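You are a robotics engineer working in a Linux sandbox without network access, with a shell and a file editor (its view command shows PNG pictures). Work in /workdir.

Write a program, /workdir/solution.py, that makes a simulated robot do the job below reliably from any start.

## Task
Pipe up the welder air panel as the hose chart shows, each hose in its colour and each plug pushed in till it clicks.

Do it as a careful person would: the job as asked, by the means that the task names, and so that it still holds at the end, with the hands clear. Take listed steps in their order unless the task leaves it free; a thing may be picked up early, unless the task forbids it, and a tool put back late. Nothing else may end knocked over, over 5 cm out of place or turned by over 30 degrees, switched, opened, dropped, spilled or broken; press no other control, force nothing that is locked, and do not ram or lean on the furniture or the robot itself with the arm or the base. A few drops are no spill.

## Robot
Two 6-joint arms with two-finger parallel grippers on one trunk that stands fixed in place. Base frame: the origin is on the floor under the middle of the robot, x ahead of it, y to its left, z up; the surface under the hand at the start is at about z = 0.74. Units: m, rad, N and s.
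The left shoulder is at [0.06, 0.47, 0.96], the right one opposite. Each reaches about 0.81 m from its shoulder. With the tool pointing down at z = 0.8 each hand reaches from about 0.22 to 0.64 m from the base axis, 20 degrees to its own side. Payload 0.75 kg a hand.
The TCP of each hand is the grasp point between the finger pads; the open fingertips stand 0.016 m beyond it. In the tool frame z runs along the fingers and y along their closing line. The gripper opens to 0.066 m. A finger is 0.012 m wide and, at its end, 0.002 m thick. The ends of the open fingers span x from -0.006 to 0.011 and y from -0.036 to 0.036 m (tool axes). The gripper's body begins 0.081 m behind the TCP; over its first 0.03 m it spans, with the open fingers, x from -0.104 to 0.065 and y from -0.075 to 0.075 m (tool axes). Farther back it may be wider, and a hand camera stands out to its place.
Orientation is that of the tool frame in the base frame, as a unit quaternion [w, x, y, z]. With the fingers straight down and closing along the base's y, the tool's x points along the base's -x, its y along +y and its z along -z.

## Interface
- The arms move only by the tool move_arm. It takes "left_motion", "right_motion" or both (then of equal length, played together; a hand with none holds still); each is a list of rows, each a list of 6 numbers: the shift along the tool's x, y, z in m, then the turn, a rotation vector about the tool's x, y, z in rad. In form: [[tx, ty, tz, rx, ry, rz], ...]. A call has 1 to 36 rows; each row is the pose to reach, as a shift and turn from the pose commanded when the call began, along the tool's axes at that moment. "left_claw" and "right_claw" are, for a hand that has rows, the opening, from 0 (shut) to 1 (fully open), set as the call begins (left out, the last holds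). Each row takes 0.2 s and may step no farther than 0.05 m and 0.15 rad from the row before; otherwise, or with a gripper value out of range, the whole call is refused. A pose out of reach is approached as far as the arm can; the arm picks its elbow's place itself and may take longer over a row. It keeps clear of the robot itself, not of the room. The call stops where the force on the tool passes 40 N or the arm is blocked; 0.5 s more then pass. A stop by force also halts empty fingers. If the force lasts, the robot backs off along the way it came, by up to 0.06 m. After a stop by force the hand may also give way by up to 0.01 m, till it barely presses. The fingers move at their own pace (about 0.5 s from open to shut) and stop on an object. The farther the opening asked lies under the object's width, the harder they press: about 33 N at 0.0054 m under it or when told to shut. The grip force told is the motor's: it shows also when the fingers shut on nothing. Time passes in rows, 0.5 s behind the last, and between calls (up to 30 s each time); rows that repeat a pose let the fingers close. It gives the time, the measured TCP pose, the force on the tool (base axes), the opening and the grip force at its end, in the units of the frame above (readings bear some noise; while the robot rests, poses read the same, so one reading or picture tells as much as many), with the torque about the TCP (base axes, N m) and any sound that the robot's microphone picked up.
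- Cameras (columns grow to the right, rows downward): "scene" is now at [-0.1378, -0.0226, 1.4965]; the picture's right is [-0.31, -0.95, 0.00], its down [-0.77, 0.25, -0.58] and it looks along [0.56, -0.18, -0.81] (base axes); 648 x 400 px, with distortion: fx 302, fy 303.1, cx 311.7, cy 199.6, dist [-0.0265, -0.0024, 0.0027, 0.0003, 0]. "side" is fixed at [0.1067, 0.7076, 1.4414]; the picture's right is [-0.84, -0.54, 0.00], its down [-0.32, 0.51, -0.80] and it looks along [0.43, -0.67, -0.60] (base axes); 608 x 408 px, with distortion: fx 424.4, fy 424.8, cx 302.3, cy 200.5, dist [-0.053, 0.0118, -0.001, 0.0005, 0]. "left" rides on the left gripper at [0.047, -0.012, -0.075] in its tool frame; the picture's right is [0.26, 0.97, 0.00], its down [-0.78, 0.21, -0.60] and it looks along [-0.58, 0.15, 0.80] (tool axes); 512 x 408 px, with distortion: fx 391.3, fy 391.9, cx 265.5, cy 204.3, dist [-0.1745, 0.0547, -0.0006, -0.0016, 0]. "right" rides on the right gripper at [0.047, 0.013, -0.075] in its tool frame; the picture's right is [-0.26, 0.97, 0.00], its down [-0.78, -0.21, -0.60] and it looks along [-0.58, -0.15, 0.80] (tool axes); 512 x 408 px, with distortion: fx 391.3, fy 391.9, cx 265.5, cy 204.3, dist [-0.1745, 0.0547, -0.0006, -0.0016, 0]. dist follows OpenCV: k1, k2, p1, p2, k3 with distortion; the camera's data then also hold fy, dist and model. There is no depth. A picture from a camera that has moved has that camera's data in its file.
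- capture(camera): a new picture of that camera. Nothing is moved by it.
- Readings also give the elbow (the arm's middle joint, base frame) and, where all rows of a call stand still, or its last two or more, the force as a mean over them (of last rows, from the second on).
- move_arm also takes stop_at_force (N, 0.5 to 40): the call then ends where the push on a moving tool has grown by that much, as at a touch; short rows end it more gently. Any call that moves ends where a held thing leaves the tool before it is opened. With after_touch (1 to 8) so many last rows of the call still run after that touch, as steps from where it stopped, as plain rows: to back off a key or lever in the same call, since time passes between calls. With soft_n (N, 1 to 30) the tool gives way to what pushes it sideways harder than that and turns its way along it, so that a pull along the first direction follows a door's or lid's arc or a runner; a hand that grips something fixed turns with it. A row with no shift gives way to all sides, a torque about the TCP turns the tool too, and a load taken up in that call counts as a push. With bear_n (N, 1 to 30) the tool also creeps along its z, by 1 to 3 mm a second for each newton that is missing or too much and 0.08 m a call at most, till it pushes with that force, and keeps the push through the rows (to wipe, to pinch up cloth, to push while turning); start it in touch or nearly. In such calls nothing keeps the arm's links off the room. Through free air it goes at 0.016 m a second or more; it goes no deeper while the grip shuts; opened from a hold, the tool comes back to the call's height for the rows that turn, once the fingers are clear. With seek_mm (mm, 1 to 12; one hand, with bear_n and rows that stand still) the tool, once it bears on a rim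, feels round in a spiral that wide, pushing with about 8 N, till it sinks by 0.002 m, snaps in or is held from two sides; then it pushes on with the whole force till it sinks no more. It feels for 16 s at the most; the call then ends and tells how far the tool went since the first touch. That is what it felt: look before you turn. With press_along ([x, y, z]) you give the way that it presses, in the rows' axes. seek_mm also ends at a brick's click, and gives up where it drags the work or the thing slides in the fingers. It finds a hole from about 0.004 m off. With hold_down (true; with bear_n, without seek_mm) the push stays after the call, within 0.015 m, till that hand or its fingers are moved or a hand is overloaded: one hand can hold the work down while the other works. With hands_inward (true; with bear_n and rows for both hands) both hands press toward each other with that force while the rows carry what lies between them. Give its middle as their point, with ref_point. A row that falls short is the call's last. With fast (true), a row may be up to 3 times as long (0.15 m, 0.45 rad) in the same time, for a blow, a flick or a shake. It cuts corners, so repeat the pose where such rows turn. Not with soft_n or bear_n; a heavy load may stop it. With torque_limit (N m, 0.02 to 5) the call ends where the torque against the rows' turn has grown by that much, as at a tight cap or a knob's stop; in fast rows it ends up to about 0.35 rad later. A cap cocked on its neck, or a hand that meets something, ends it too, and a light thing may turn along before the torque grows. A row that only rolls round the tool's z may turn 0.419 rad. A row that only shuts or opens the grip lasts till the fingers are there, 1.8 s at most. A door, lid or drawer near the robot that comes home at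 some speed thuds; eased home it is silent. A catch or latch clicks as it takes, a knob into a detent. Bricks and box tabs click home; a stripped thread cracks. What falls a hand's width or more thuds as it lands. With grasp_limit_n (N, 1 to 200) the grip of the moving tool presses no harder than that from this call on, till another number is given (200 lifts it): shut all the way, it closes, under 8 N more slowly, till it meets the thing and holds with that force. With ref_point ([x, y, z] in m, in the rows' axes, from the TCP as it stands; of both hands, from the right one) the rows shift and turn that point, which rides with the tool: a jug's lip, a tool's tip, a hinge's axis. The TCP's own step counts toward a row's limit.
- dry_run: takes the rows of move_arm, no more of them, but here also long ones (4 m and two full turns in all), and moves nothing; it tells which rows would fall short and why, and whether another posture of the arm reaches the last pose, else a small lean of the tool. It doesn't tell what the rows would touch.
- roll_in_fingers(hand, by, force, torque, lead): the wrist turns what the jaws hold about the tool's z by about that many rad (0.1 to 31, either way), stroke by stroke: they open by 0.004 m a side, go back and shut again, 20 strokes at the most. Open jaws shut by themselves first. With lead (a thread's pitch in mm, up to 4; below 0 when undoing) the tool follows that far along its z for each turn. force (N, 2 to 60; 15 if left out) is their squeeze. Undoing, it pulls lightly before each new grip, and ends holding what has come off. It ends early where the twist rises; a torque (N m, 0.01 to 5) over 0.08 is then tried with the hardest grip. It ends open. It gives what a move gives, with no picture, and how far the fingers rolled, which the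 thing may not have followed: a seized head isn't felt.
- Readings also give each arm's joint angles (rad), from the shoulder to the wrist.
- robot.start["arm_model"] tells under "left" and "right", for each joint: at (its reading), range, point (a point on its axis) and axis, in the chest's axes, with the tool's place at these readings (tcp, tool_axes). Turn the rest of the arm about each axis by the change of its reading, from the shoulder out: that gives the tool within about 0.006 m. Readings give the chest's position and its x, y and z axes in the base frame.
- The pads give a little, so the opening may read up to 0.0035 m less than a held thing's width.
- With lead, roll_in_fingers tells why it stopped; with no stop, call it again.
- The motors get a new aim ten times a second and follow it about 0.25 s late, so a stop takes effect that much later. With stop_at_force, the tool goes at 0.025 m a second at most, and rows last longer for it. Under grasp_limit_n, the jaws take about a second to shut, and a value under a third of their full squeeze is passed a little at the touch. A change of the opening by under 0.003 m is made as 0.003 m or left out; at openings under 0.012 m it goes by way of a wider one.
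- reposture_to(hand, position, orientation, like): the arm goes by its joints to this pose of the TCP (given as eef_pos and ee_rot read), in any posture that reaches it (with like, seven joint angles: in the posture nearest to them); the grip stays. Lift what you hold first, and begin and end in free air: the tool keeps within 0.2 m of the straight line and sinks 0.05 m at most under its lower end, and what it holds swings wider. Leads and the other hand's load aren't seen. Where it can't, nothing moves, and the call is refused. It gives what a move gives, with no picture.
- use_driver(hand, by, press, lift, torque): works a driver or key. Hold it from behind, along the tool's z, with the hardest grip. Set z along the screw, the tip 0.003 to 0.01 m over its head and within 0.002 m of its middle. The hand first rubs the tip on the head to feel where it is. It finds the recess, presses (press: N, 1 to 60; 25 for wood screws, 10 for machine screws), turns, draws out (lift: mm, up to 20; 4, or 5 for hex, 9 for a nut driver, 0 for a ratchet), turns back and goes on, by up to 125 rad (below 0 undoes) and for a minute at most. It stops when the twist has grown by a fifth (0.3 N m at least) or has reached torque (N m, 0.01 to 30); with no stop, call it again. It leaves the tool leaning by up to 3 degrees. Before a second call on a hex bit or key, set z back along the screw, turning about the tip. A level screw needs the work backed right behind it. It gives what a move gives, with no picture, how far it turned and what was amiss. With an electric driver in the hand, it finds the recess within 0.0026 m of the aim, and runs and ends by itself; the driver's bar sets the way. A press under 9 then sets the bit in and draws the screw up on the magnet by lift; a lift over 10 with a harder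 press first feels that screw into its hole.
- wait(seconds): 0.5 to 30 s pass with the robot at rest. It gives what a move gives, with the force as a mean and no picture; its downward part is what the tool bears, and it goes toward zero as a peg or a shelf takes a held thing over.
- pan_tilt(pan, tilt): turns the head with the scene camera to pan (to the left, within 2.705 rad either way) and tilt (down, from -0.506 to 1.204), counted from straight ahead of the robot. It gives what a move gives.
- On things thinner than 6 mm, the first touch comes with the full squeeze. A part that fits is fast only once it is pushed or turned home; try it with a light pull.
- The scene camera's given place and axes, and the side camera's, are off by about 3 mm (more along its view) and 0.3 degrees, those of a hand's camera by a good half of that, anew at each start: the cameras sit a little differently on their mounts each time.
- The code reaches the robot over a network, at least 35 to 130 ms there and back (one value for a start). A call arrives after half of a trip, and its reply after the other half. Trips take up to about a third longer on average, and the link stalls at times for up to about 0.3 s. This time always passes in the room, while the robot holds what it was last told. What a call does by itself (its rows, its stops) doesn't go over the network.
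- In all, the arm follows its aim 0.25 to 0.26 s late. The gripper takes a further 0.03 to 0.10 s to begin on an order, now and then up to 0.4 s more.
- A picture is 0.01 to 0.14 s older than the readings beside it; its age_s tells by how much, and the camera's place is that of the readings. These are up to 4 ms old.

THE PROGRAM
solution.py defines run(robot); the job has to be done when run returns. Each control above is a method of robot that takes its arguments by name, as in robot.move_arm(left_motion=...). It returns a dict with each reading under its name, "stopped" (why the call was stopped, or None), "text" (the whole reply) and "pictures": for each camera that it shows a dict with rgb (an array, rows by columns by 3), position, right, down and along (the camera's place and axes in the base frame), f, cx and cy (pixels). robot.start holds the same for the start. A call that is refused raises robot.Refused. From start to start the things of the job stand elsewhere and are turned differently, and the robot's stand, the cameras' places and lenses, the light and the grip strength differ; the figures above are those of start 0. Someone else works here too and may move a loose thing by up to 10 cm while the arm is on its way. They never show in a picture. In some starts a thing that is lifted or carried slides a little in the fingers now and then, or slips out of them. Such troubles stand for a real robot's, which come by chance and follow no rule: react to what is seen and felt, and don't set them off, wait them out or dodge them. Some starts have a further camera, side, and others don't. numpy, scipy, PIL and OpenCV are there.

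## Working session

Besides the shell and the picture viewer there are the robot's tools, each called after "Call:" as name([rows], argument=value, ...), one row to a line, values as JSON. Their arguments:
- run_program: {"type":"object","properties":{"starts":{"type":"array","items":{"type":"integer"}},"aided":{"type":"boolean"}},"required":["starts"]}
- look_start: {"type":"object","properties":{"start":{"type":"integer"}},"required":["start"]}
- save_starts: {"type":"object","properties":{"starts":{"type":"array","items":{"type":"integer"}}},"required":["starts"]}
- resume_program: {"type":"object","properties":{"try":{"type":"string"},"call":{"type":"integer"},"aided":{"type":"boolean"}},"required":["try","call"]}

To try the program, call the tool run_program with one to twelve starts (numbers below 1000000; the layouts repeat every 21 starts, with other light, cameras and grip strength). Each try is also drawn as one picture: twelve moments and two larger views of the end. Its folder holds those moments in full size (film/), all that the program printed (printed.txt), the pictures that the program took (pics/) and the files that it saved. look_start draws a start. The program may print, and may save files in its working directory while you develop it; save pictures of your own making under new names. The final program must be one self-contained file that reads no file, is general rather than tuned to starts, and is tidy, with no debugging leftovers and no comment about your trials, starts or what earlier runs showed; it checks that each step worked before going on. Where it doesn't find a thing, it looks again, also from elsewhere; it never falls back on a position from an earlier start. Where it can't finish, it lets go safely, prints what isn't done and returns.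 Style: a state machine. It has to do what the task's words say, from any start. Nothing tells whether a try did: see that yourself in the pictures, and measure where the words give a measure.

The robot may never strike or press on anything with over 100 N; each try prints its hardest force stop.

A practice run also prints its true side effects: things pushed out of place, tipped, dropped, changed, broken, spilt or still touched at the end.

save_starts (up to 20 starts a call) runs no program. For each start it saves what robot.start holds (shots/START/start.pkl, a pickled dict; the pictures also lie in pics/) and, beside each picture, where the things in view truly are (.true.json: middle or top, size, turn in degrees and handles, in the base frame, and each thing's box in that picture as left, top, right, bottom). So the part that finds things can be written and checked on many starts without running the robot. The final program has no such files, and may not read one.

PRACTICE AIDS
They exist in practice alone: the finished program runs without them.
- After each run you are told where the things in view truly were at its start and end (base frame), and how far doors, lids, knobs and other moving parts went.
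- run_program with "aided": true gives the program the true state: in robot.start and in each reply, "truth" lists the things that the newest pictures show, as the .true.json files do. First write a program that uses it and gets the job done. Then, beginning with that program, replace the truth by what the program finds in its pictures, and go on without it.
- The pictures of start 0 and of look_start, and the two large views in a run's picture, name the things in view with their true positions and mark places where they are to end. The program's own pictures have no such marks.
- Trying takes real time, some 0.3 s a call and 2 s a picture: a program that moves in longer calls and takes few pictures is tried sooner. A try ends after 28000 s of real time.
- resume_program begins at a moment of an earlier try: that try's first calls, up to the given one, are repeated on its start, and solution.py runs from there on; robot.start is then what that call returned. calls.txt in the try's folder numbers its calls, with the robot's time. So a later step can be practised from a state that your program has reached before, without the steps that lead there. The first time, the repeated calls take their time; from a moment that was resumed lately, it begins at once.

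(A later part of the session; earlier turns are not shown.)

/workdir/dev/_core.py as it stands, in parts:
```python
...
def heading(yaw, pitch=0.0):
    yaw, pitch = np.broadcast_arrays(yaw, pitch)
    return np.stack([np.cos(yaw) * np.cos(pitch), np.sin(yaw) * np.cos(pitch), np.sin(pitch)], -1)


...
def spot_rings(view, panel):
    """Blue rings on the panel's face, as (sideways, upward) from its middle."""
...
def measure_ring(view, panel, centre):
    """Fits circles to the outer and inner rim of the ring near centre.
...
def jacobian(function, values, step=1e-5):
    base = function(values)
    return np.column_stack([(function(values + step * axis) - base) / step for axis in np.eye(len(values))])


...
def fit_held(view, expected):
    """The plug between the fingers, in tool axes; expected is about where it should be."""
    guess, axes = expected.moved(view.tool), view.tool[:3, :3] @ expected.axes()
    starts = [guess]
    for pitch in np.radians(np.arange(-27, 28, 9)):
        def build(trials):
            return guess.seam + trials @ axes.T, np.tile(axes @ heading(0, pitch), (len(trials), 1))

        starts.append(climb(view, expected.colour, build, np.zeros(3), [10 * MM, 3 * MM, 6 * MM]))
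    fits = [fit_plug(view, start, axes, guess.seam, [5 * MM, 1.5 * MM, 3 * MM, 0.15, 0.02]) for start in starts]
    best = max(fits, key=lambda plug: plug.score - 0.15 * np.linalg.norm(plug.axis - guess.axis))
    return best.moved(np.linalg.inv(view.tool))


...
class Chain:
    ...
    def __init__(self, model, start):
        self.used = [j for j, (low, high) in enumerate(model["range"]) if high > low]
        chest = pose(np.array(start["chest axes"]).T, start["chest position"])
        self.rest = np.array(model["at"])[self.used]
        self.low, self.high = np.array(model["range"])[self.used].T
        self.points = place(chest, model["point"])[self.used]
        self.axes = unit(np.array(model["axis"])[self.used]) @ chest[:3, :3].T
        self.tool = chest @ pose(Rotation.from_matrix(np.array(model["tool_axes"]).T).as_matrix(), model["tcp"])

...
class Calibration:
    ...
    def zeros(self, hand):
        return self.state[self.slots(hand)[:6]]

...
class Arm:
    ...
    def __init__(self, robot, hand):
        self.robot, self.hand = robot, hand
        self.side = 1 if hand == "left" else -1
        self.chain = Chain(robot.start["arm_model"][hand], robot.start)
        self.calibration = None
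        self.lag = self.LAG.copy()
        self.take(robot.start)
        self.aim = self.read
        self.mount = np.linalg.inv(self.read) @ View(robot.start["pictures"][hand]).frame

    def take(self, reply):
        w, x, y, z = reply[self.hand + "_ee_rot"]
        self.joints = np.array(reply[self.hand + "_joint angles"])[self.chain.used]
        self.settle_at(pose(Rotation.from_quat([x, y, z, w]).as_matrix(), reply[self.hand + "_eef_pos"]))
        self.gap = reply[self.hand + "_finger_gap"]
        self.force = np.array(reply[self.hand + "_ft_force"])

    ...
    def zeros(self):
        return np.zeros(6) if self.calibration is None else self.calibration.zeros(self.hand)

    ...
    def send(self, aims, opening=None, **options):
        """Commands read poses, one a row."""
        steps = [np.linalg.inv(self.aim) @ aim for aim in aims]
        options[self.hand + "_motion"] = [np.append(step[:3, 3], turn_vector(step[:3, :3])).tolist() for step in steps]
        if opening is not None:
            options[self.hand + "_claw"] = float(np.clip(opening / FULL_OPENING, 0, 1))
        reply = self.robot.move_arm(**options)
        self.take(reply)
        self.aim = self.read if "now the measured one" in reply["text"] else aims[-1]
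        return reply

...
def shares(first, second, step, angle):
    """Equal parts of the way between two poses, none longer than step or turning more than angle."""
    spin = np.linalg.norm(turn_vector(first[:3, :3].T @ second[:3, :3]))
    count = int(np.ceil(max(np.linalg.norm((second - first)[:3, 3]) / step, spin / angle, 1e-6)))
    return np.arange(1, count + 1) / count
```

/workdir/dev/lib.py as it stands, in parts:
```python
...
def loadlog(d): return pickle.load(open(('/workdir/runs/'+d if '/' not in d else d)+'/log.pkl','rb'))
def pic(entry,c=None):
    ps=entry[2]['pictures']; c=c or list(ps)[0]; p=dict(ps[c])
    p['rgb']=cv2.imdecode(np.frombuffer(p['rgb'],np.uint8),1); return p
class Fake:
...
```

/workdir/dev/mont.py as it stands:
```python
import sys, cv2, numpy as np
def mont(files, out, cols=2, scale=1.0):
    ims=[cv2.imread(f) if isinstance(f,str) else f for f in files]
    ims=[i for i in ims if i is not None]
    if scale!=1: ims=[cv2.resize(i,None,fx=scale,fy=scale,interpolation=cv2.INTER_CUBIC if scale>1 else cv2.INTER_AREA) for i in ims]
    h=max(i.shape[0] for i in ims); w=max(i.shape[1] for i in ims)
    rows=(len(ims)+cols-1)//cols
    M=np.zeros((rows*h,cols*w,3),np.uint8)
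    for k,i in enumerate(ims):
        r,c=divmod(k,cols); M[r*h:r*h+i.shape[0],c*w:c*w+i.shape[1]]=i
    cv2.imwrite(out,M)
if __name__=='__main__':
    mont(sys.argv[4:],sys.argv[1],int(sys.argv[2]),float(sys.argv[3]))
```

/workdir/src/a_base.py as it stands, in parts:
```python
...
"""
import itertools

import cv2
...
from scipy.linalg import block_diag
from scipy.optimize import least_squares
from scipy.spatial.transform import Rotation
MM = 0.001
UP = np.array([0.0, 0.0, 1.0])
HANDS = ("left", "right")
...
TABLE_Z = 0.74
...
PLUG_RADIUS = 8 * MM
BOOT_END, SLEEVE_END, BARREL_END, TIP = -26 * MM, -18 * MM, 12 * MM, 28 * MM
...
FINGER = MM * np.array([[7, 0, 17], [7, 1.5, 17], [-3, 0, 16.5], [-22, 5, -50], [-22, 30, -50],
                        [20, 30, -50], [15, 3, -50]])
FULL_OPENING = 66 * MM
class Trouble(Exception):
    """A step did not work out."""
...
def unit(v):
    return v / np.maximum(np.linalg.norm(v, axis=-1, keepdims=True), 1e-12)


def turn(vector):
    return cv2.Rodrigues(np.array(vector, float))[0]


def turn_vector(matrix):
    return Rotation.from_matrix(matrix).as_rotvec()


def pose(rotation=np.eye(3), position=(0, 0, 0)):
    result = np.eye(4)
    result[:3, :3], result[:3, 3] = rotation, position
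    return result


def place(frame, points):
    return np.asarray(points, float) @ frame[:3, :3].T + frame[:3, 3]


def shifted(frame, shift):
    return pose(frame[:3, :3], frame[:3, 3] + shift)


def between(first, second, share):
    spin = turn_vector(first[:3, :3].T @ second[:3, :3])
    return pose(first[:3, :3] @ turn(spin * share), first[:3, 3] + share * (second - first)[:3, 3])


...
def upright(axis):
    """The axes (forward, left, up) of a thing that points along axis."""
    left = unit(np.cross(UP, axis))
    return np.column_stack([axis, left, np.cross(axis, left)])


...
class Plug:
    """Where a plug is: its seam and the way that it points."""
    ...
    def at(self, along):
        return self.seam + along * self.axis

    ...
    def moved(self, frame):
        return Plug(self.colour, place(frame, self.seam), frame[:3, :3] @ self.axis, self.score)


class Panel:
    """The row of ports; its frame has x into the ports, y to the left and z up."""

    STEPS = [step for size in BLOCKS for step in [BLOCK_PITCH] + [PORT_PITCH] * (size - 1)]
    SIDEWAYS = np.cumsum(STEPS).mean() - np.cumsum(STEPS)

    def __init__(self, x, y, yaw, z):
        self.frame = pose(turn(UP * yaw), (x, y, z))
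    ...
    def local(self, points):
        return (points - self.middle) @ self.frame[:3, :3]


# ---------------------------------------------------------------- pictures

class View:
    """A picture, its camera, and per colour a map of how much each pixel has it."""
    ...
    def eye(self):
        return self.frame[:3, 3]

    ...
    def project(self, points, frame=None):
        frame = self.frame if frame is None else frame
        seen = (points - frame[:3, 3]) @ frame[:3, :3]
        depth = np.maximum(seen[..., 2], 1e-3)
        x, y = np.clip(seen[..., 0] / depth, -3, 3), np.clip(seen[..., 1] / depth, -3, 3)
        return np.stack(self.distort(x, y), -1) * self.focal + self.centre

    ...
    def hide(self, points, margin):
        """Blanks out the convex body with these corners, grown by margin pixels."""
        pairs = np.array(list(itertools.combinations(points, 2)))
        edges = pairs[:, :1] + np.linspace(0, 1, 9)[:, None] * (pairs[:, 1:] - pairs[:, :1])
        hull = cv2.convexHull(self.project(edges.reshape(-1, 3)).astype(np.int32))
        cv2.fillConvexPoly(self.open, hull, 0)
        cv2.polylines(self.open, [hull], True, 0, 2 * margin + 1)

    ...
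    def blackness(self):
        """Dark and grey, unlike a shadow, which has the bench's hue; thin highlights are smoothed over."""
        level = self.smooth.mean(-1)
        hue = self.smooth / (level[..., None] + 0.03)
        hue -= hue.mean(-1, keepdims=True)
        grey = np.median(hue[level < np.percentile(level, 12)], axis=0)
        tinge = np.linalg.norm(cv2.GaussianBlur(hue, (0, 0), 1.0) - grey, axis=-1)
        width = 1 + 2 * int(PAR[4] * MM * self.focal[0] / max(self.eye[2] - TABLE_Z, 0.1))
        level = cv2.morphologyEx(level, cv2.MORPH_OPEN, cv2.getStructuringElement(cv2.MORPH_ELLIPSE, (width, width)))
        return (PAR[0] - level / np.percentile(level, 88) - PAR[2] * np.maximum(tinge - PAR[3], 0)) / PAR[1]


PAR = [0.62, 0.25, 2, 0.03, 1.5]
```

```bash
cd /workdir; python - <<'E'
import re
s=open('src/a_base.py').read()
s=s.replace('PAR[4] * MM','1.5 * MM').replace('(PAR[0] - level / np.percentile(level, 88) - PAR[2] * np.maximum(tinge - PAR[3], 0)) / PAR[1]','(0.6 - level / np.percentile(level, 88) - 2 * np.maximum(tinge - 0.03, 0)) / 0.24')
s=s.replace('PAR = [0.62, 0.25, 2, 0.03, 1.5]\n','')
s=s.replace('UP = np.array([0.0, 0.0, 1.0])','AHEAD, LEFT, UP = np.eye(3)')
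s=s.replace('import itertools\n','import enum\nimport itertools\n').replace('from scipy.optimize import least_squares','from scipy.optimize import linear_sum_assignment')
s=s.replace('''        return Plug(self.colour, place(frame, self.seam), frame[:3, :3] @ self.axis, self.score)
''','''        return Plug(self.colour, place(frame, self.seam), frame[:3, :3] @ self.axis, self.score)

    def hulls(self):
        """Corners of three convex bodies that make it up: the nipple, the body and the boot."""
        angles = np.arange(8) * np.pi / 4
        circle = np.column_stack([np.cos(angles), np.sin(angles)]) @ upright(self.axis)[:, 1:].T
        parts = ((BARREL_END, TIP, 3.5 * MM), (SLEEVE_END, BARREL_END, 8.5 * MM), (-45 * MM, SLEEVE_END, 5 * MM))
        return [np.vstack([self.at(first) + radius * circle, self.at(last) + radius * circle])
                for first, last, radius in parts]
''')
s=s.replace('''        return (points - self.middle) @ self.frame[:3, :3]
''','''        return (points - self.middle) @ self.frame[:3, :3]

    def seated(self, colour, port):
        """The plug as it sits when it is home in this port."""
        return Plug(colour, self.ports[port] - BARREL_END * self.inward, self.inward)
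''')
open('src/a_base.py','w').write(s.rstrip('\n')+'\n\n\n')
E
cat > src/c_arm.py <<'E'
# ---------------------------------------------------------------- the arms

class Chain:
    """The kinematics of one arm: swing, lift and elbow, then a wrist of twist, bend and spin."""

    USED = [0, 1, 3, 4, 5, 6]

    def __init__(self, model, chest, side):
        points = np.vstack([model["point"], model["tcp"]])[[1, 3, 5, 7]] + chest
        self.signs = np.array([-side, 1, 1, -side, 1, -side])
        self.low, self.high = np.array(model["range"])[self.USED].T
        self.shoulder = points[0]
        self.upper, self.fore, self.hand = np.linalg.norm(np.diff(points, axis=0), axis=1)
        upper = (points[1] - points[0]) @ turn(UP * self.signs[0] * model["at"][0])
        self.crank = np.arctan2(upper[0], upper[2]) - model["at"][1]

    def forward(self, joints):
        swing, lift, elbow, twist, bend, spin = joints * self.signs
        base = turn(UP * swing)
        upper, fore = base @ turn(LEFT * (lift + self.crank)), base @ turn(LEFT * (lift + elbow))
        axes = fore @ turn(UP * twist) @ turn(LEFT * bend) @ turn(UP * spin)
        return pose(axes, self.shoulder + self.upper * upper[:, 2] + self.fore * fore[:, 2] + self.hand * axes[:, 2])

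    def inverse(self, tool, branch):
        """The joint angles for a tool pose with the wrist bent to this side (1 or -1), or None."""
        wrist = tool[:3, 3] - self.hand * tool[:3, 2] - self.shoulder
        span = np.linalg.norm(wrist)
        if not 0.05 < span < self.upper + self.fore:
            return None
        swing, slope = np.arctan2(wrist[1], wrist[0]), np.arccos(wrist[2] / span)
        excess = (self.upper ** 2 - self.fore ** 2) / span
        lift = slope - np.arccos((span + excess) / (2 * self.upper)) - self.crank
        pitch = slope + np.arccos((span - excess) / (2 * self.fore))
        rest = (turn(UP * swing) @ turn(LEFT * pitch)).T @ tool[:3, :3]
        twist = np.arctan2(branch * rest[1, 2], branch * rest[0, 2])
        spin = np.arctan2(branch * rest[2, 1], -branch * rest[2, 0])
        bend = branch * np.arccos(np.clip(rest[2, 2], -1, 1))
        return self.signs * [swing, lift, pitch - lift, twist, bend, spin]


class Calibration:
    """A Kalman filter over the panel's place and, per arm, its joints' errors and its camera's seat.

    A joint's error is a lasting zero and a play that changes as the arm moves.
    """

    PANEL = np.array([8 * MM, 7 * MM, 0.012, 1.5 * MM])
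    ZEROS = np.array([0.025, 0.01, 0.01, 0.05, 0.04, 0.05])
    PLAY = np.array([0.0015, 0.0015, 0.0015, 0.003, 0.003, 0.003])
    SEAT = np.array([2 * MM] * 3 + [0.003] * 3)

    def __init__(self, panel):
        self.state = np.concatenate([panel, np.zeros(36)])
        self.spread = np.diag(np.concatenate([self.PANEL] + [self.ZEROS, self.PLAY, self.SEAT] * 2) ** 2)
        self.postures = dict.fromkeys(HANDS, np.zeros(6))

    @property
    def panel(self):
        return Panel(*self.state[:4])

    @staticmethod
    def slots(arm):
        return np.append(np.arange(4), 4 + 18 * HANDS.index(arm.hand) + np.arange(18))

    def errors(self, arm):
        return self.state[self.slots(arm)[4:16]].reshape(2, 6).sum(0)

    def frames(self, arm, values=None):
        """The true poses of the arm's tool and camera."""
        values = self.state[self.slots(arm)] if values is None else values
        tool = arm.chain.forward(arm.joints + values[4:10] + values[10:16])
        return tool, tool @ pose(turn(values[19:22]), values[16:19]) @ arm.mount

    def fade(self, arm):
        """Forgets the play as far as the arm has moved since its last picture."""
        kept = 0.95 * np.exp(-np.linalg.norm(arm.joints - self.postures[arm.hand]) / 0.5)
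        play = self.slots(arm)[10:16]
        self.postures[arm.hand] = arm.joints
        self.state[play] *= kept
        self.spread[play] *= kept
        self.spread[:, play] *= kept
        self.spread[play, play] += (1 - kept ** 2) * self.PLAY ** 2

    def learn(self, arm, view):
        """Learns from the rings in a hand picture; gives the ports whose rings it has used."""
        slots = self.slots(arm)
        prior, spread = self.state[slots], self.spread[np.ix_(slots, slots)]

        def expected(values):
            ports, camera = Panel(*values[:4]).ports, self.frames(arm, values)[1]
            distances = np.linalg.norm(ports - camera[:3, 3], axis=1)
            return np.column_stack([view.project(ports, camera), np.log(distances)]).ravel()

        def fit(rings):
            rows = np.concatenate([3 * port + np.arange(3) for port in rings])
            readings = np.concatenate([ring[0] for ring in rings.values()])
            noise, values = block_diag(*[ring[1] for ring in rings.values()]), prior
            for _ in range(3):
                slopes = jacobian(expected, values)[rows]
                surprise = readings - expected(values)[rows] + slopes @ (values - prior)
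                weight = np.linalg.inv(slopes @ spread @ slopes.T + noise)
                values = prior + spread @ slopes.T @ weight @ surprise
            return surprise @ weight @ surprise, slopes, weight, surprise

        panel = self.panel
        seen = [(spot[0], measure_ring(view, panel, place(panel.frame, np.append(0, spot))))
                for spot in spot_rings(view, panel)]
        seen = [(across, ring) for across, ring in seen if ring is not None]
        namings = set()
        for shift in np.arange(-0.05, 0.051, 0.004):
            misses = np.abs(np.array([across + shift for across, _ in seen])[:, None] - Panel.SIDEWAYS)
            namings.add(tuple((k, row.argmin()) for k, row in enumerate(misses) if row.min() < 0.012))
        fits = []
        for naming in namings - {()}:
            rings = {port: seen[k][1] for k, port in naming}
            cost, *rest = fit(rings)
            if cost < 25 + 8 * len(rings):
                fits.append((cost - 20 * len(rings), rings, rest))
        if not fits:
            return []
        _, rings, (slopes, weight, surprise) = min(fits, key=lambda entry: entry[0])
        gain = self.spread[:, slots] @ slopes.T @ weight
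        self.state = self.state + gain @ surprise
        self.spread = self.spread - gain @ slopes @ self.spread[slots]
        return sorted(rings)


class Arm:
    """One arm: what it reads, where it truly is, what it holds, and moves in true poses."""

    # How far each joint gives way to a torque, in rad per N m.
    GIVE = np.array([4.7, 3.6, 2.5, 16, 4.5, 30]) * 1e-3

    def __init__(self, robot, hand):
        self.robot, self.hand = robot, hand
        self.side = 1 if hand == "left" else -1
        self.chain = Chain(robot.start["arm_model"][hand], robot.start["chest position"], self.side)
        self.calibration = self.held = None
        self.learnt_lag = np.zeros((2, 6))
        self.take(robot.start)
        self.aim = self.read
        self.mount = np.linalg.inv(self.read) @ View(robot.start["pictures"][hand]).frame

    def take(self, reply):
        w, x, y, z = reply[self.hand + "_ee_rot"]
        self.branch = 1 if reply[self.hand + "_joint angles"][5] > 0 else -1
        self.read = pose(Rotation.from_quat([x, y, z, w]).as_matrix(), reply[self.hand + "_eef_pos"])
        self.gap = reply[self.hand + "_finger_gap"]
        self.force = np.array(reply[self.hand + "_ft_force"])

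    @property
    def joints(self):
        return self.chain.inverse(self.read, self.branch)

    @property
    def errors(self):
        return np.zeros(6) if self.calibration is None else self.calibration.errors(self)

    @property
    def tool(self):
        return self.chain.forward(self.joints + self.errors)

    def lags(self, joints):
        """How far friction and weight make each joint trail its aim when it rises and when it falls."""
        lever = self.chain.upper * np.sin(joints[1] + self.chain.crank)
        return self.learnt_lag + 1e-3 * np.array([[4, 1 - 25 * lever, 0.5, 2, 5, 1.5],
                                                  [-4, -24 - 95 * lever, -11.5, -2, -4, -1.5]])

    def solve(self, goal, branch):
        """The joint readings at which the tool is truly at goal, or None if the arm works badly there."""
        joints = self.chain.inverse(goal, branch)
        if joints is None:
            return None
        joints = joints - self.errors
        inside = np.all((joints > self.chain.low + 0.04) & (joints < self.chain.high - 0.04))
        return joints if inside and joints[2] > 0.6 and branch * joints[4] > 0.2 and abs(joints[3]) < 2.5 else None

    def jump(self, goal, branch=1):
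        """Goes to a true pose by the joints, after which the commanded pose is known exactly."""
        joints = self.solve(goal, branch)
        if joints is None:
            raise Trouble("the pose is out of reach")
        aim = self.chain.forward(joints + self.lags(joints).mean(0))
        x, y, z, w = Rotation.from_matrix(aim[:3, :3]).as_quat().tolist()
        self.take(self.robot.reposture_to(hand=self.hand, position=aim[:3, 3].tolist(), orientation=[w, x, y, z],
                                          like=np.insert(joints, 2, 0).tolist()))
        self.aim = aim

    def send(self, aims, opening=None):
        """Commands read poses, one a row."""
        steps = [np.linalg.inv(self.aim) @ aim for aim in aims]
        order = {self.hand + "_motion": [np.append(step[:3, 3], turn_vector(step[:3, :3])).tolist() for step in steps]}
        if opening is not None:
            order[self.hand + "_claw"] = float(np.clip(opening / FULL_OPENING, 0, 1))
        reply = self.robot.move_arm(**order)
        self.take(reply)
        self.aim = self.read if "now the measured one" in reply["text"] else aims[-1]
        return reply

    def grip(self, opening):
        self.send([self.aim] * 2, opening)

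    def path(self, goals, step):
        """Joint angles along straight lines through true poses; bad stretches are bridged by the joints."""
        stations, tool = [self.joints], self.tool
        for goal in goals:
            for share in shares(tool, goal, step, 0.12):
                joints = self.solve(between(tool, goal, share), self.branch)
                if joints is not None:
                    count = int(np.abs(joints - stations[-1]).max() / 0.2) + 1
                    stations += list(np.linspace(stations[-1], joints, count + 1)[1:])
            tool = goal
        if joints is None:
            raise Trouble("the pose is out of reach")
        return stations

    def move(self, goals, step=0.04, opening=None, rest=0, torques=0.0):
        """Moves the tool through true poses, leading each joint by its lag and by its give under torques."""
        stations = self.path(goals, step)
        way, aims = np.zeros(6), [self.aim]
        for before, joints in zip(stations, stations[1:]):
            way = np.where(np.abs(joints - before) > 7e-4, np.sign(joints - before), way)
            rising, falling = self.lags(joints)
            lead = (rising * (1 + way) + falling * (1 - way)) / 2 + self.GIVE * torques
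            aim = self.chain.forward(joints + lead)
            aims += [between(aims[-1], aim, share) for share in shares(aims[-1], aim, 0.048, 0.145)]
        aims = aims[1:] + aims[-1:] * rest
        for first in range(0, len(aims), 36):
            reply = self.send(aims[first:first + 36], opening)
            if reply["stopped"]:
                break
        return reply

    def travel(self, goals, **options):
        """A move through free air, which has to arrive."""
        reply = self.move(goals, **options)
        if reply["stopped"]:
            raise Trouble("the move was stopped: " + str(reply["stopped"]))
        if np.linalg.norm((self.tool - goals[-1])[:3, 3]) > 0.02:
            raise Trouble("the hand did not arrive")

    def settle(self, goal, point, tolerance):
        """Corrects until this point of the tool is at its goal, learning what the joints' lags are."""
        for _ in range(3):
            if np.linalg.norm(place(self.tool, point) - place(goal, point)) < tolerance:
                return
            start, wanted = self.joints, self.solve(goal, self.branch)
            self.travel([goal], rest=1)
            miss = np.clip(wanted - self.joints, -0.004, 0.004)
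            for row, sign in enumerate((1, -1)):
                self.learnt_lag[row] += np.where(sign * (wanted - start) > 7e-4, 0.6 * miss, 0)
            self.learnt_lag = np.clip(self.learnt_lag, -0.008, 0.008)

    def look(self, hidden=()):
        """A picture from the hand's camera, placed where it truly is, with these plugs blanked out.

        It also measures how the held plug lies between the fingers.
        """
        view = View(self.robot.capture(camera=self.hand)["pictures"][self.hand])
        self.read = view.frame @ np.linalg.inv(self.mount)
        self.calibration.fade(self)
        view.tool, view.frame = self.calibration.frames(self)
        for side in (-1, 1):
            view.hide(place(view.tool, (FINGER + [0, self.gap / 2, 0]) * [1, side, 1]), 4)
        held = [] if self.held is None else [fit_held(view, self.held).moved(view.tool)]
        for plug in held + list(hidden):
            for corners in plug.hulls():
                view.hide(corners, 1)
        before = view.frame
        view.rings = self.calibration.learn(self, view)
        view.tool, view.frame = self.calibration.frames(self)
        for plug in held:
            self.held = plug.moved(np.linalg.inv(view.tool) @ view.frame @ np.linalg.inv(before))
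        return view


def shares(first, second, step, angle):
    """Equal parts of the way between two poses, none longer than step or turning more than angle."""
    spin = np.linalg.norm(turn_vector(first[:3, :3].T @ second[:3, :3]))
    count = int(np.ceil(max(np.linalg.norm((second - first)[:3, 3]) / step, spin / angle, 1e-6)))
    return np.arange(1, count + 1) / count


E
cat > src/d_plan.py <<'E'
# ---------------------------------------------------------------- planning

# The point of a plug's axis by which it is held, and where that lies in tool axes.
GRIP_STATION, GRIP = -7 * MM, np.array([2 * MM, 0, 12.4 * MM])
GRIP_OPENING = 27 * MM
SEATED_DEPTH = TIP - BARREL_END


def hold(axis, tilt, roll=0.0):
    """The tool's axes over a thing that points along axis, the fingers leaning forward by tilt."""
    return upright(axis) @ turn([roll, 0, 0]) @ turn([0, -tilt, 0]) @ np.diag([-1.0, 1, -1])


def backed(tool, distance):
    return shifted(tool, -distance * tool[:3, 2])


def grip_pose(plug, tilt, roll):
    axes = hold(plug.axis, tilt, roll)
    return pose(axes, plug.at(GRIP_STATION) - axes @ GRIP)


def port_pose(panel, port, held, depth, roll):
    """The tool's pose that has the held plug on the port's axis, its tip this deep inside."""
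    axes = panel.frame[:3, :3] @ turn([roll, 0, 0]) @ held.axes().T
    return pose(axes, panel.ports[port] + depth * panel.inward - axes @ held.at(TIP))


def park_pose(arm):
    return pose(hold(AHEAD, 0), (0.30, 0.47 * arm.side, 0.97))


def view_pose(arm, point, distance):
    """An easy pose from which the hand's camera sees a point from this distance, with what it costs."""
    sight = place(arm.mount, distance * unit(np.array([0, -0.16, 1])))
    options = []
    for tilt, roll in itertools.product((-0.2, 0, 0.2), np.linspace(-0.45, 0.45, 7)):
        axes = hold(AHEAD, tilt, roll)
        tool = pose(axes, point - axes @ sight)
        options.append((strain(arm, [tool], 1) + (tilt / 0.2) ** 2 + (roll / 0.3) ** 2, tool))
    return min(options, key=lambda option: option[0])


def strain(arm, tools, branch):
    """How awkward the worst of these poses is for the arm."""
    worst = 0.0
    for tool in tools:
        joints = arm.solve(tool, branch)
        if joints is None:
            return np.inf
        excess = [(0.55 - abs(joints[4])) / 0.12, (1.15 - joints[2]) / 0.22, (abs(joints[3]) - 1.7) / 0.4,
                  (abs(joints[5]) - 2.4) / 0.3, (joints[1] - 1.05) / 0.08, (joints[2] - 2.6) / 0.15]
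        worst = max(worst, np.sum(np.maximum(excess, 0) ** 2))
    return worst


def balls(points, radius, weight):
    """Obstacles as rows of (x, y, z, radius, how bad a touch is)."""
    return np.column_stack([points, np.tile([radius, weight], (len(points), 1))])


def panel_balls(panel):
    profile = [(0, -0.03), (0, -0.015), (0, 0), (0, 0.015), (0, 0.03), (0, 0.048), (0.008, 0.065), (0.008, 0.083),
               (0.008, 0.1), (0.03, 0.1), (0.06, 0.1), (0.13, 0.15), (0.13, 0.2), (0.13, 0.25)]
    points = [(x, y, z) for x, z in profile for y in np.arange(-0.385, 0.386, 0.007)]
    return balls(place(panel.frame, points), 0.0, 3.0)


def plug_balls(plug, seated):
    body = balls([plug.at(along * MM) for along in (-15, -8, 0, 8)], PLUG_RADIUS, 2.0 if seated else 0.4)
    lengths = np.arange(-24, -90, -6) * MM
    strand = plug.seam + lengths[:, None] * plug.axis
    strand[:, 2] = np.maximum(strand[:, 2] - 5 * (lengths - BOOT_END) ** 2, TABLE_Z + 3 * MM)
    return np.vstack([body, balls(strand, 3.5 * MM, 0.2)])


def crowding(tool, opening, obstacles):
    """How badly the gripper meets the obstacles when it closes on a plug from this opening."""
    x, y, z = ((obstacles[:, :3] - tool[:3, 3]) @ tool[:3, :3]).T
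    y, rise = np.abs(y), np.clip((17 * MM - z) / (67 * MM), 0, 1.5)
    fingers = np.max([-3 * MM - 19 * MM * rise - x, x - 7 * MM - 13 * MM * rise, z - 17 * MM,
                      7 * MM + 3 * MM * rise - y, y - opening / 2 - 1.5 * MM - 28.5 * MM * rise], axis=0)
    body = np.max([-0.104 - x, x - 0.065, y - 0.075, z + 0.081], axis=0)
    clearance = np.minimum(fingers, body) - obstacles[:, 3]
    return np.max(obstacles[:, 4] * (np.maximum(4 * MM - clearance, 0) / (2.5 * MM)) ** 2)


def plan_insertion(arm, branch, held, panel, port, obstacles):
    """The best roll about the port's axis with which to push the held plug in, after its cost."""
    options = []
    for roll in np.linspace(-0.48, 0.48, 9):
        ready, home = (port_pose(panel, port, held, depth, roll) for depth in (-0.025, SEATED_DEPTH))
        cost = strain(arm, [ready, home, backed(home, 0.04)], branch) + (roll / 0.25) ** 2
        options.append((cost + crowding(home, GRIP_OPENING, obstacles) if cost < np.inf else cost, roll))
    return min(options)


def plan_pick(arm, branch, plug, tilt, obstacles):
    """The best roll about the plug's axis with which to take it, after its cost."""
    options = []
    lying = plug.seam[2] < TABLE_Z + 3 * PLUG_RADIUS
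    for roll in np.linspace(-1, 1, 5) * (0.16 if lying else 0.48):
        tool = grip_pose(plug, tilt, roll)
        cost = strain(arm, [tool, backed(tool, 0.04), shifted(tool, 0.07 * UP)], branch)
        cost += (roll / (0.13 if lying else 0.25)) ** 2
        options.append((cost + crowding(tool, GRIP_OPENING, obstacles) if cost < np.inf else cost, roll))
    return min(options)


class Plan:
    """A way to take a plug, and what it costs to take it so and then to push it in."""

    def __init__(self, arm, branch, tilt, plug, panel, port, obstacles):
        self.arm, self.branch, self.tilt = arm, branch, tilt
        self.pick_cost, self.roll = plan_pick(arm, branch, plug, tilt, obstacles)
        self.pick_cost += ((tilt - 0.55) / 0.25) ** 2 + (branch < 0)
        self.cost = self.pick_cost
        if self.cost < np.inf:
            held = plug.moved(np.linalg.inv(grip_pose(plug, tilt, self.roll)))
            self.cost += plan_insertion(arm, branch, held, panel, port, obstacles)[0]


def all_plans(arms, plug, panel, port, obstacles):
    return [Plan(arm, branch, tilt, plug, panel, port, obstacles)
            for arm in arms for branch in (1, -1) for tilt in np.arange(0.25, 0.86, 0.1)]


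E
cat > dev/p1.py <<'E'
from lib import *
L=loadlog('004_start1'); st=dict(L[0][2]); st['pictures']={c:pic(L[0],c) for c in st['pictures']}
arms=[Arm(Fake(st),h) for h in HANDS]
worst=0
for n,kw,r in L:
    if 'left_eef_pos' in r:
        for a in arms:
            a.take(r); q=np.array(r[a.hand+'_joint angles'])[Chain.USED]
            e=np.abs(a.joints-q).max()*min(1,abs(q[4])); worst=max(worst,e)
            assert np.abs(a.chain.forward(a.joints)-a.read).max()<1e-6
print('worst',worst)
CH={'red':[(1,2),(12,15)],'blue':[(0,3),(13,14)],'yellow':[(4,7),(9,11)],'green':[(8,10)],'black':[(5,6)]}
for off in (0,-0.05,-0.1):
    P=Panel(0.55,off,0,0.7914); ob=panel_balls(P); t=time.time()
    print('off',off)
    for port in range(16):
        row=[]
        for a in arms:
          for b in (1,-1):
            for tilt in np.arange(0.25,0.86,0.1):
                p=Plug('red',[0.45,0,0.748],AHEAD); held=p.moved(np.linalg.inv(grip_pose(p,tilt,0)))
                c,roll=plan_insertion(a,b,held,P,port,ob); row.append((c+((tilt-.55)/.25)**2+(b<0),a.hand[0],b,round(tilt,2),round(roll,2)))
        row.sort(); print(port,'y %.3f'%P.ports[port][1],[(round(float(r[0]),1),r[1],r[2],float(r[3]),float(r[4])) for r in row[:3]])
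    print(time.time()-t)
E
cd dev; python p1.py
```

```text
worst 0.004272775460887166
off 0
0 y 0.351 [(1.3, 'l', 1, 0.55, 0.24), (1.7, 'l', 1, 0.45, 0.12), (1.7, 'l', 1, 0.35, 0.0)]
1 y 0.309 [(0.7, 'l', 1, 0.45, 0.12), (0.9, 'l', 1, 0.55, 0.24), (1.0, 'l', 1, 0.35, 0.0)]
2 y 0.255 [(0.3, 'l', 1, 0.55, 0.12), (0.4, 'l', 1, 0.45, 0.12), (0.6, 'l', 1, 0.35, 0.0)]
3 y 0.213 [(0.2, 'l', 1, 0.45, 0.0), (0.2, 'l', 1, 0.55, 0.12), (0.4, 'l', 1, 0.65, 0.12)]
4 y 0.171 [(0.0, 'l', 1, 0.55, 0.0), (0.2, 'l', 1, 0.45, 0.0), (0.3, 'l', 1, 0.65, 0.0)]
5 y 0.117 [(0.0, 'l', 1, 0.55, 0.0), (0.2, 'l', 1, 0.65, 0.0), (0.2, 'l', 1, 0.45, 0.0)]
6 y 0.063 [(0.0, 'l', 1, 0.55, 0.0), (0.2, 'l', 1, 0.65, 0.0), (0.4, 'l', 1, 0.45, -0.12)]
7 y 0.021 [(0.5, 'l', 1, 0.65, -0.12), (0.8, 'l', 1, 0.55, -0.12), (0.9, 'l', 1, 0.75, -0.12)]
8 y -0.021 [(0.5, 'r', 1, 0.65, 0.12), (0.8, 'r', 1, 0.55, 0.12), (0.9, 'r', 1, 0.75, 0.12)]
9 y -0.063 [(0.0, 'r', 1, 0.55, 0.0), (0.2, 'r', 1, 0.65, 0.0), (0.4, 'r', 1, 0.45, 0.12)]
10 y -0.117 [(0.0, 'r', 1, 0.55, 0.0), (0.2, 'r', 1, 0.65, 0.0), (0.2, 'r', 1, 0.45, 0.0)]
11 y -0.171 [(0.0, 'r', 1, 0.55, 0.0), (0.2, 'r', 1, 0.45, 0.0), (0.2, 'r', 1, 0.65, 0.0)]
12 y -0.213 [(0.2, 'r', 1, 0.45, 0.0), (0.2, 'r', 1, 0.55, -0.12), (0.4, 'r', 1, 0.65, -0.12)]
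13 y -0.255 [(0.3, 'r', 1, 0.55, -0.12), (0.4, 'r', 1, 0.45, -0.12), (0.6, 'r', 1, 0.65, -0.12)]
14 y -0.309 [(0.7, 'r', 1, 0.45, -0.12), (0.9, 'r', 1, 0.55, -0.24), (1.0, 'r', 1, 0.35, 0.0)]
15 y -0.351 [(1.3, 'r', 1, 0.55, -0.24), (1.7, 'r', 1, 0.45, -0.12), (1.7, 'r', 1, 0.35, 0.0)]
0.7933669090270996
off -0.05
0 y 0.301 [(0.6, 'l', 1, 0.45, 0.12), (0.9, 'l', 1, 0.35, 0.0), (0.9, 'l', 1, 0.55, 0.24)]
1 y 0.259 [(0.3, 'l', 1, 0.55, 0.12), (0.4, 'l', 1, 0.45, 0.12), (0.6, 'l', 1, 0.35, 0.0)]
2 y 0.205 [(0.2, 'l', 1, 0.45, 0.0), (0.2, 'l', 1, 0.55, 0.12), (0.4, 'l', 1, 0.65, 0.12)]
3 y 0.163 [(0.0, 'l', 1, 0.55, 0.0), (0.2, 'l', 1, 0.45, 0.0), (0.2, 'l', 1, 0.65, 0.0)]
4 y 0.121 [(0.0, 'l', 1, 0.55, 0.0), (0.2, 'l', 1, 0.65, 0.0), (0.2, 'l', 1, 0.45, 0.0)]
5 y 0.067 [(0.0, 'l', 1, 0.55, 0.0), (0.2, 'l', 1, 0.65, 0.0), (0.4, 'l', 1, 0.45, -0.12)]
6 y 0.013 [(0.8, 'l', 1, 0.65, -0.12), (1.0, 'l', 1, 0.75, -0.12), (1.2, 'l', 1, 0.55, -0.24)]
7 y -0.029 [(0.4, 'r', 1, 0.65, 0.12), (0.5, 'r', 1, 0.55, 0.12), (0.8, 'r', 1, 0.75, 0.0)]
8 y -0.071 [(0.0, 'r', 1, 0.55, 0.0), (0.2, 'r', 1, 0.65, 0.0), (0.4, 'r', 1, 0.45, 0.0)]
9 y -0.113 [(0.0, 'r', 1, 0.55, 0.0), (0.2, 'r', 1, 0.65, 0.0), (0.2, 'r', 1, 0.45, 0.0)]
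10 y -0.167 [(0.0, 'r', 1, 0.55, 0.0), (0.2, 'r', 1, 0.45, 0.0), (0.2, 'r', 1, 0.65, 0.0)]
11 y -0.221 [(0.2, 'r', 1, 0.55, -0.12), (0.3, 'r', 1, 0.45, 0.0), (0.4, 'r', 1, 0.65, -0.12)]
12 y -0.263 [(0.4, 'r', 1, 0.55, -0.12), (0.4, 'r', 1, 0.45, -0.12), (0.6, 'r', 1, 0.35, 0.0)]
13 y -0.305 [(0.6, 'r', 1, 0.45, -0.12), (0.9, 'r', 1, 0.55, -0.24), (1.0, 'r', 1, 0.35, 0.0)]
14 y -0.359 [(1.4, 'r', 1, 0.55, -0.24), (1.8, 'r', 1, 0.25, 0.0), (1.8, 'r', 1, 0.35, 0.0)]
15 y -0.401 [(1.8, 'r', 1, 0.25, 0.0), (2.5, 'r', 1, 0.35, 0.0), (2.6, 'r', 1, 0.55, -0.24)]
0.7654299736022949
off -0.1
0 y 0.251 [(0.3, 'l', 1, 0.55, 0.12), (0.4, 'l', 1, 0.45, 0.12), (0.6, 'l', 1, 0.65, 0.12)]
1 y 0.209 [(0.2, 'l', 1, 0.45, 0.0), (0.2, 'l', 1, 0.55, 0.12), (0.4, 'l', 1, 0.65, 0.12)]
2 y 0.155 [(0.0, 'l', 1, 0.55, 0.0), (0.2, 'l', 1, 0.45, 0.0), (0.2, 'l', 1, 0.65, 0.0)]
3 y 0.113 [(0.0, 'l', 1, 0.55, 0.0), (0.2, 'l', 1, 0.65, 0.0), (0.2, 'l', 1, 0.45, 0.0)]
4 y 0.071 [(0.0, 'l', 1, 0.55, 0.0), (0.2, 'l', 1, 0.65, 0.0), (0.4, 'l', 1, 0.45, 0.0)]
5 y 0.017 [(0.6, 'l', 1, 0.65, -0.12), (0.9, 'l', 1, 0.75, -0.12), (1.0, 'l', 1, 0.55, -0.24)]
6 y -0.037 [(0.3, 'r', 1, 0.55, 0.12), (0.4, 'r', 1, 0.65, 0.12), (0.7, 'r', 1, 0.75, 0.0)]
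7 y -0.079 [(0.0, 'r', 1, 0.55, 0.0), (0.2, 'r', 1, 0.65, 0.0), (0.2, 'r', 1, 0.45, 0.0)]
8 y -0.121 [(0.0, 'r', 1, 0.55, 0.0), (0.2, 'r', 1, 0.65, 0.0), (0.2, 'r', 1, 0.45, 0.0)]
9 y -0.163 [(0.0, 'r', 1, 0.55, 0.0), (0.2, 'r', 1, 0.45, 0.0), (0.2, 'r', 1, 0.65, 0.0)]
10 y -0.217 [(0.2, 'r', 1, 0.55, -0.12), (0.2, 'r', 1, 0.45, 0.0), (0.4, 'r', 1, 0.65, -0.12)]
11 y -0.271 [(0.4, 'r', 1, 0.45, -0.12), (0.5, 'r', 1, 0.55, -0.12), (0.7, 'r', 1, 0.35, 0.0)]
12 y -0.313 [(0.7, 'r', 1, 0.45, -0.12), (0.9, 'r', 1, 0.55, -0.24), (1.1, 'r', 1, 0.35, 0.0)]
13 y -0.355 [(1.3, 'r', 1, 0.55, -0.24), (1.8, 'r', 1, 0.35, 0.0), (1.8, 'r', 1, 0.25, 0.0)]
14 y -0.409 [(1.8, 'r', 1, 0.25, 0.0), (2.6, 'r', 1, 0.35, 0.0), (2.9, 'r', 1, 0.55, -0.24)]
15 y -0.451 [(1.8, 'r', 1, 0.25, 0.0), (2.5, 'r', 1, 0.35, 0.24), (3.3, 'r', 1, 0.45, 0.36)]
0.766470193862915
```

```bash
cd /workdir/dev; cat > p2.py <<'E'
from lib import *
L=loadlog('004_start1'); st=dict(L[0][2]); st['pictures']={c:pic(L[0],c) for c in st['pictures']}
arms=[Arm(Fake(st),h) for h in HANDS]
P=Panel(0.55,-0.03,0,0.7914); ob=panel_balls(P)
for y,port in ((0.45,1),(0.38,2),(0.3,0),(0.15,4),(0.0,10),(-0.05,5),(-0.45,14)):
    for x in (0.33,0.42,0.515):
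        out=[]
        for yaw in (-70,-35,0,35,70):
            p=Plug('red',[x,y,0.748],heading(np.radians(yaw))); t=time.time()
            b=min(all_plans(arms,p,P,port,ob),key=lambda b:b.cost)
            out.append('%5.1f %s%+d t%.2f r%+.2f'%(b.cost,b.arm.hand[0],b.branch,b.tilt,b.roll))
        print(y,port,x,' | '.join(out),'view',['%.1f'%view_pose(a,p.seam,0.24)[0] for a in arms])
print(time.time()-t)
E
python p2.py
```

```text
0.45 1 0.33   0.5 l+1 t0.45 r+0.00 |   2.4 l+1 t0.55 r-0.16 |   8.0 l+1 t0.45 r+0.16 |   1.7 l+1 t0.55 r+0.08 |   0.5 l+1 t0.45 r+0.00 view ['0.0', 'inf']
0.45 1 0.42   0.4 l+1 t0.45 r+0.00 |   1.7 l+1 t0.65 r-0.08 |   3.9 l-1 t0.85 r+0.00 |   1.2 l+1 t0.55 r+0.08 |   0.4 l+1 t0.45 r+0.00 view ['0.0', 'inf']
0.45 1 0.515   0.4 l+1 t0.45 r+0.00 |   1.1 l+1 t0.35 r-0.08 |   2.6 l+1 t0.25 r+0.00 |   0.8 l+1 t0.45 r+0.08 |   1.9 l+1 t0.45 r-0.16 view ['0.0', 'inf']
0.38 2 0.33   0.7 l+1 t0.55 r-0.08 |   3.8 l+1 t0.55 r-0.16 |   3.4 l+1 t0.55 r+0.16 |   0.7 l+1 t0.55 r+0.08 |   0.4 l+1 t0.45 r+0.00 view ['0.0', 'inf']
0.38 2 0.42   0.2 l+1 t0.55 r+0.00 |   2.3 l+1 t0.65 r-0.16 |   3.0 l-1 t0.85 r+0.00 |   0.3 l+1 t0.55 r+0.00 |   0.2 l+1 t0.55 r+0.00 view ['0.0', 'inf']
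0.38 2 0.515   0.2 l+1 t0.55 r+0.00 |   1.8 l+1 t0.75 r-0.08 |   4.2 l-1 t0.85 r+0.08 |   1.6 l+1 t0.75 r-0.08 |  15.1 l+1 t0.85 r-0.16 view ['0.0', 'inf']
0.3 0 0.33   1.5 l+1 t0.55 r-0.08 |   5.6 l-1 t0.75 r+0.00 |   1.9 l+1 t0.55 r+0.08 |   0.9 l+1 t0.45 r+0.00 |   1.0 l+1 t0.45 r+0.00 view ['0.0', 'inf']
0.3 0 0.42   1.2 l+1 t0.55 r+0.00 |   3.1 l-1 t0.85 r+0.00 |   2.3 l+1 t0.65 r+0.08 |   0.9 l+1 t0.45 r+0.00 |   0.9 l+1 t0.45 r+0.00 view ['0.0', 'inf']
0.3 0 0.515  15.4 l-1 t0.85 r+0.16 |   4.5 l-1 t0.85 r-0.08 |   3.4 l+1 t0.75 r+0.08 |   2.6 l+1 t0.85 r+0.00 |  14.8 l+1 t0.85 r-0.16 view ['0.0', 'inf']
0.15 4 0.33   2.2 l+1 t0.65 r-0.16 |   2.8 l-1 t0.85 r+0.00 |   0.0 l+1 t0.55 r+0.00 |   0.0 l+1 t0.55 r+0.00 |   0.1 l+1 t0.55 r+0.00 view ['0.0', '2.3']
0.15 4 0.42   1.0 l+1 t0.45 r-0.08 |   1.9 l+1 t0.25 r+0.00 |   0.1 l+1 t0.55 r+0.00 |   0.0 l+1 t0.55 r+0.00 |   0.1 l+1 t0.55 r+0.00 view ['0.0', '3.6']
0.15 4 0.515  17.1 l+1 t0.85 r+0.16 |  11.4 l-1 t0.85 r+0.16 |   0.0 l+1 t0.55 r+0.00 |   1.4 l+1 t0.85 r+0.00 |  70.1 l+1 t0.65 r-0.16 view ['0.0', 'inf']
0.0 10 0.33   4.1 r+1 t0.25 r+0.16 |   0.6 r+1 t0.45 r+0.08 |   0.0 r+1 t0.55 r+0.00 |   0.5 r+1 t0.45 r-0.08 |   0.8 r+1 t0.35 r+0.00 view ['0.0', '0.0']
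0.0 10 0.42   inf l+1 t0.25 r+0.00 |   2.9 r+1 t0.45 r+0.16 |   0.0 r+1 t0.55 r+0.00 |   0.2 r+1 t0.45 r+0.00 |   0.2 r+1 t0.45 r+0.00 view ['0.3', '0.3']
0.0 10 0.515   inf l+1 t0.25 r+0.16 |   inf l+1 t0.25 r-0.16 |   1.1 r+1 t0.65 r+0.08 |   3.8 r+1 t0.65 r-0.16 |  21.4 r+1 t0.85 r-0.16 view ['1.7', '1.8']
-0.05 5 0.33   0.8 l+1 t0.45 r-0.08 |   0.2 l+1 t0.45 r+0.00 |   0.0 l+1 t0.55 r+0.00 |   4.2 l+1 t0.35 r-0.16 |  14.4 r+1 t0.75 r+0.16 view ['0.3', '0.0']
-0.05 5 0.42   0.2 l+1 t0.45 r+0.00 |   0.0 l+1 t0.55 r+0.00 |   0.9 l+1 t0.65 r-0.08 |  14.0 r+1 t0.75 r-0.16 |  12.6 r+1 t0.75 r+0.16 view ['1.0', '0.0']
-0.05 5 0.515  20.3 l+1 t0.85 r+0.16 |   2.9 l+1 t0.75 r+0.16 |  10.6 r+1 t0.75 r+0.00 |  17.2 r+1 t0.75 r-0.16 |  47.0 r+1 t0.75 r-0.16 view ['2.5', '1.0']
-0.45 14 0.33   1.4 r+1 t0.45 r+0.00 |   2.2 r+1 t0.55 r-0.08 |   8.8 r-1 t0.65 r-0.16 |   2.9 r+1 t0.55 r+0.16 |   1.4 r+1 t0.45 r+0.00 view ['inf', '0.0']
-0.45 14 0.42   1.1 r+1 t0.55 r+0.00 |   1.7 r+1 t0.55 r-0.08 |   4.2 r-1 t0.85 r+0.00 |   2.1 r+1 t0.65 r+0.08 |   1.1 r+1 t0.55 r+0.00 view ['inf', '0.0']
-0.45 14 0.515  14.4 r+1 t0.85 r+0.16 |   3.0 r-1 t0.85 r+0.00 |   5.3 r-1 t0.85 r+0.00 |   1.9 r+1 t0.55 r+0.08 |   1.1 r+1 t0.55 r+0.00 view ['inf', '0.0']
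0.05678439140319824
```

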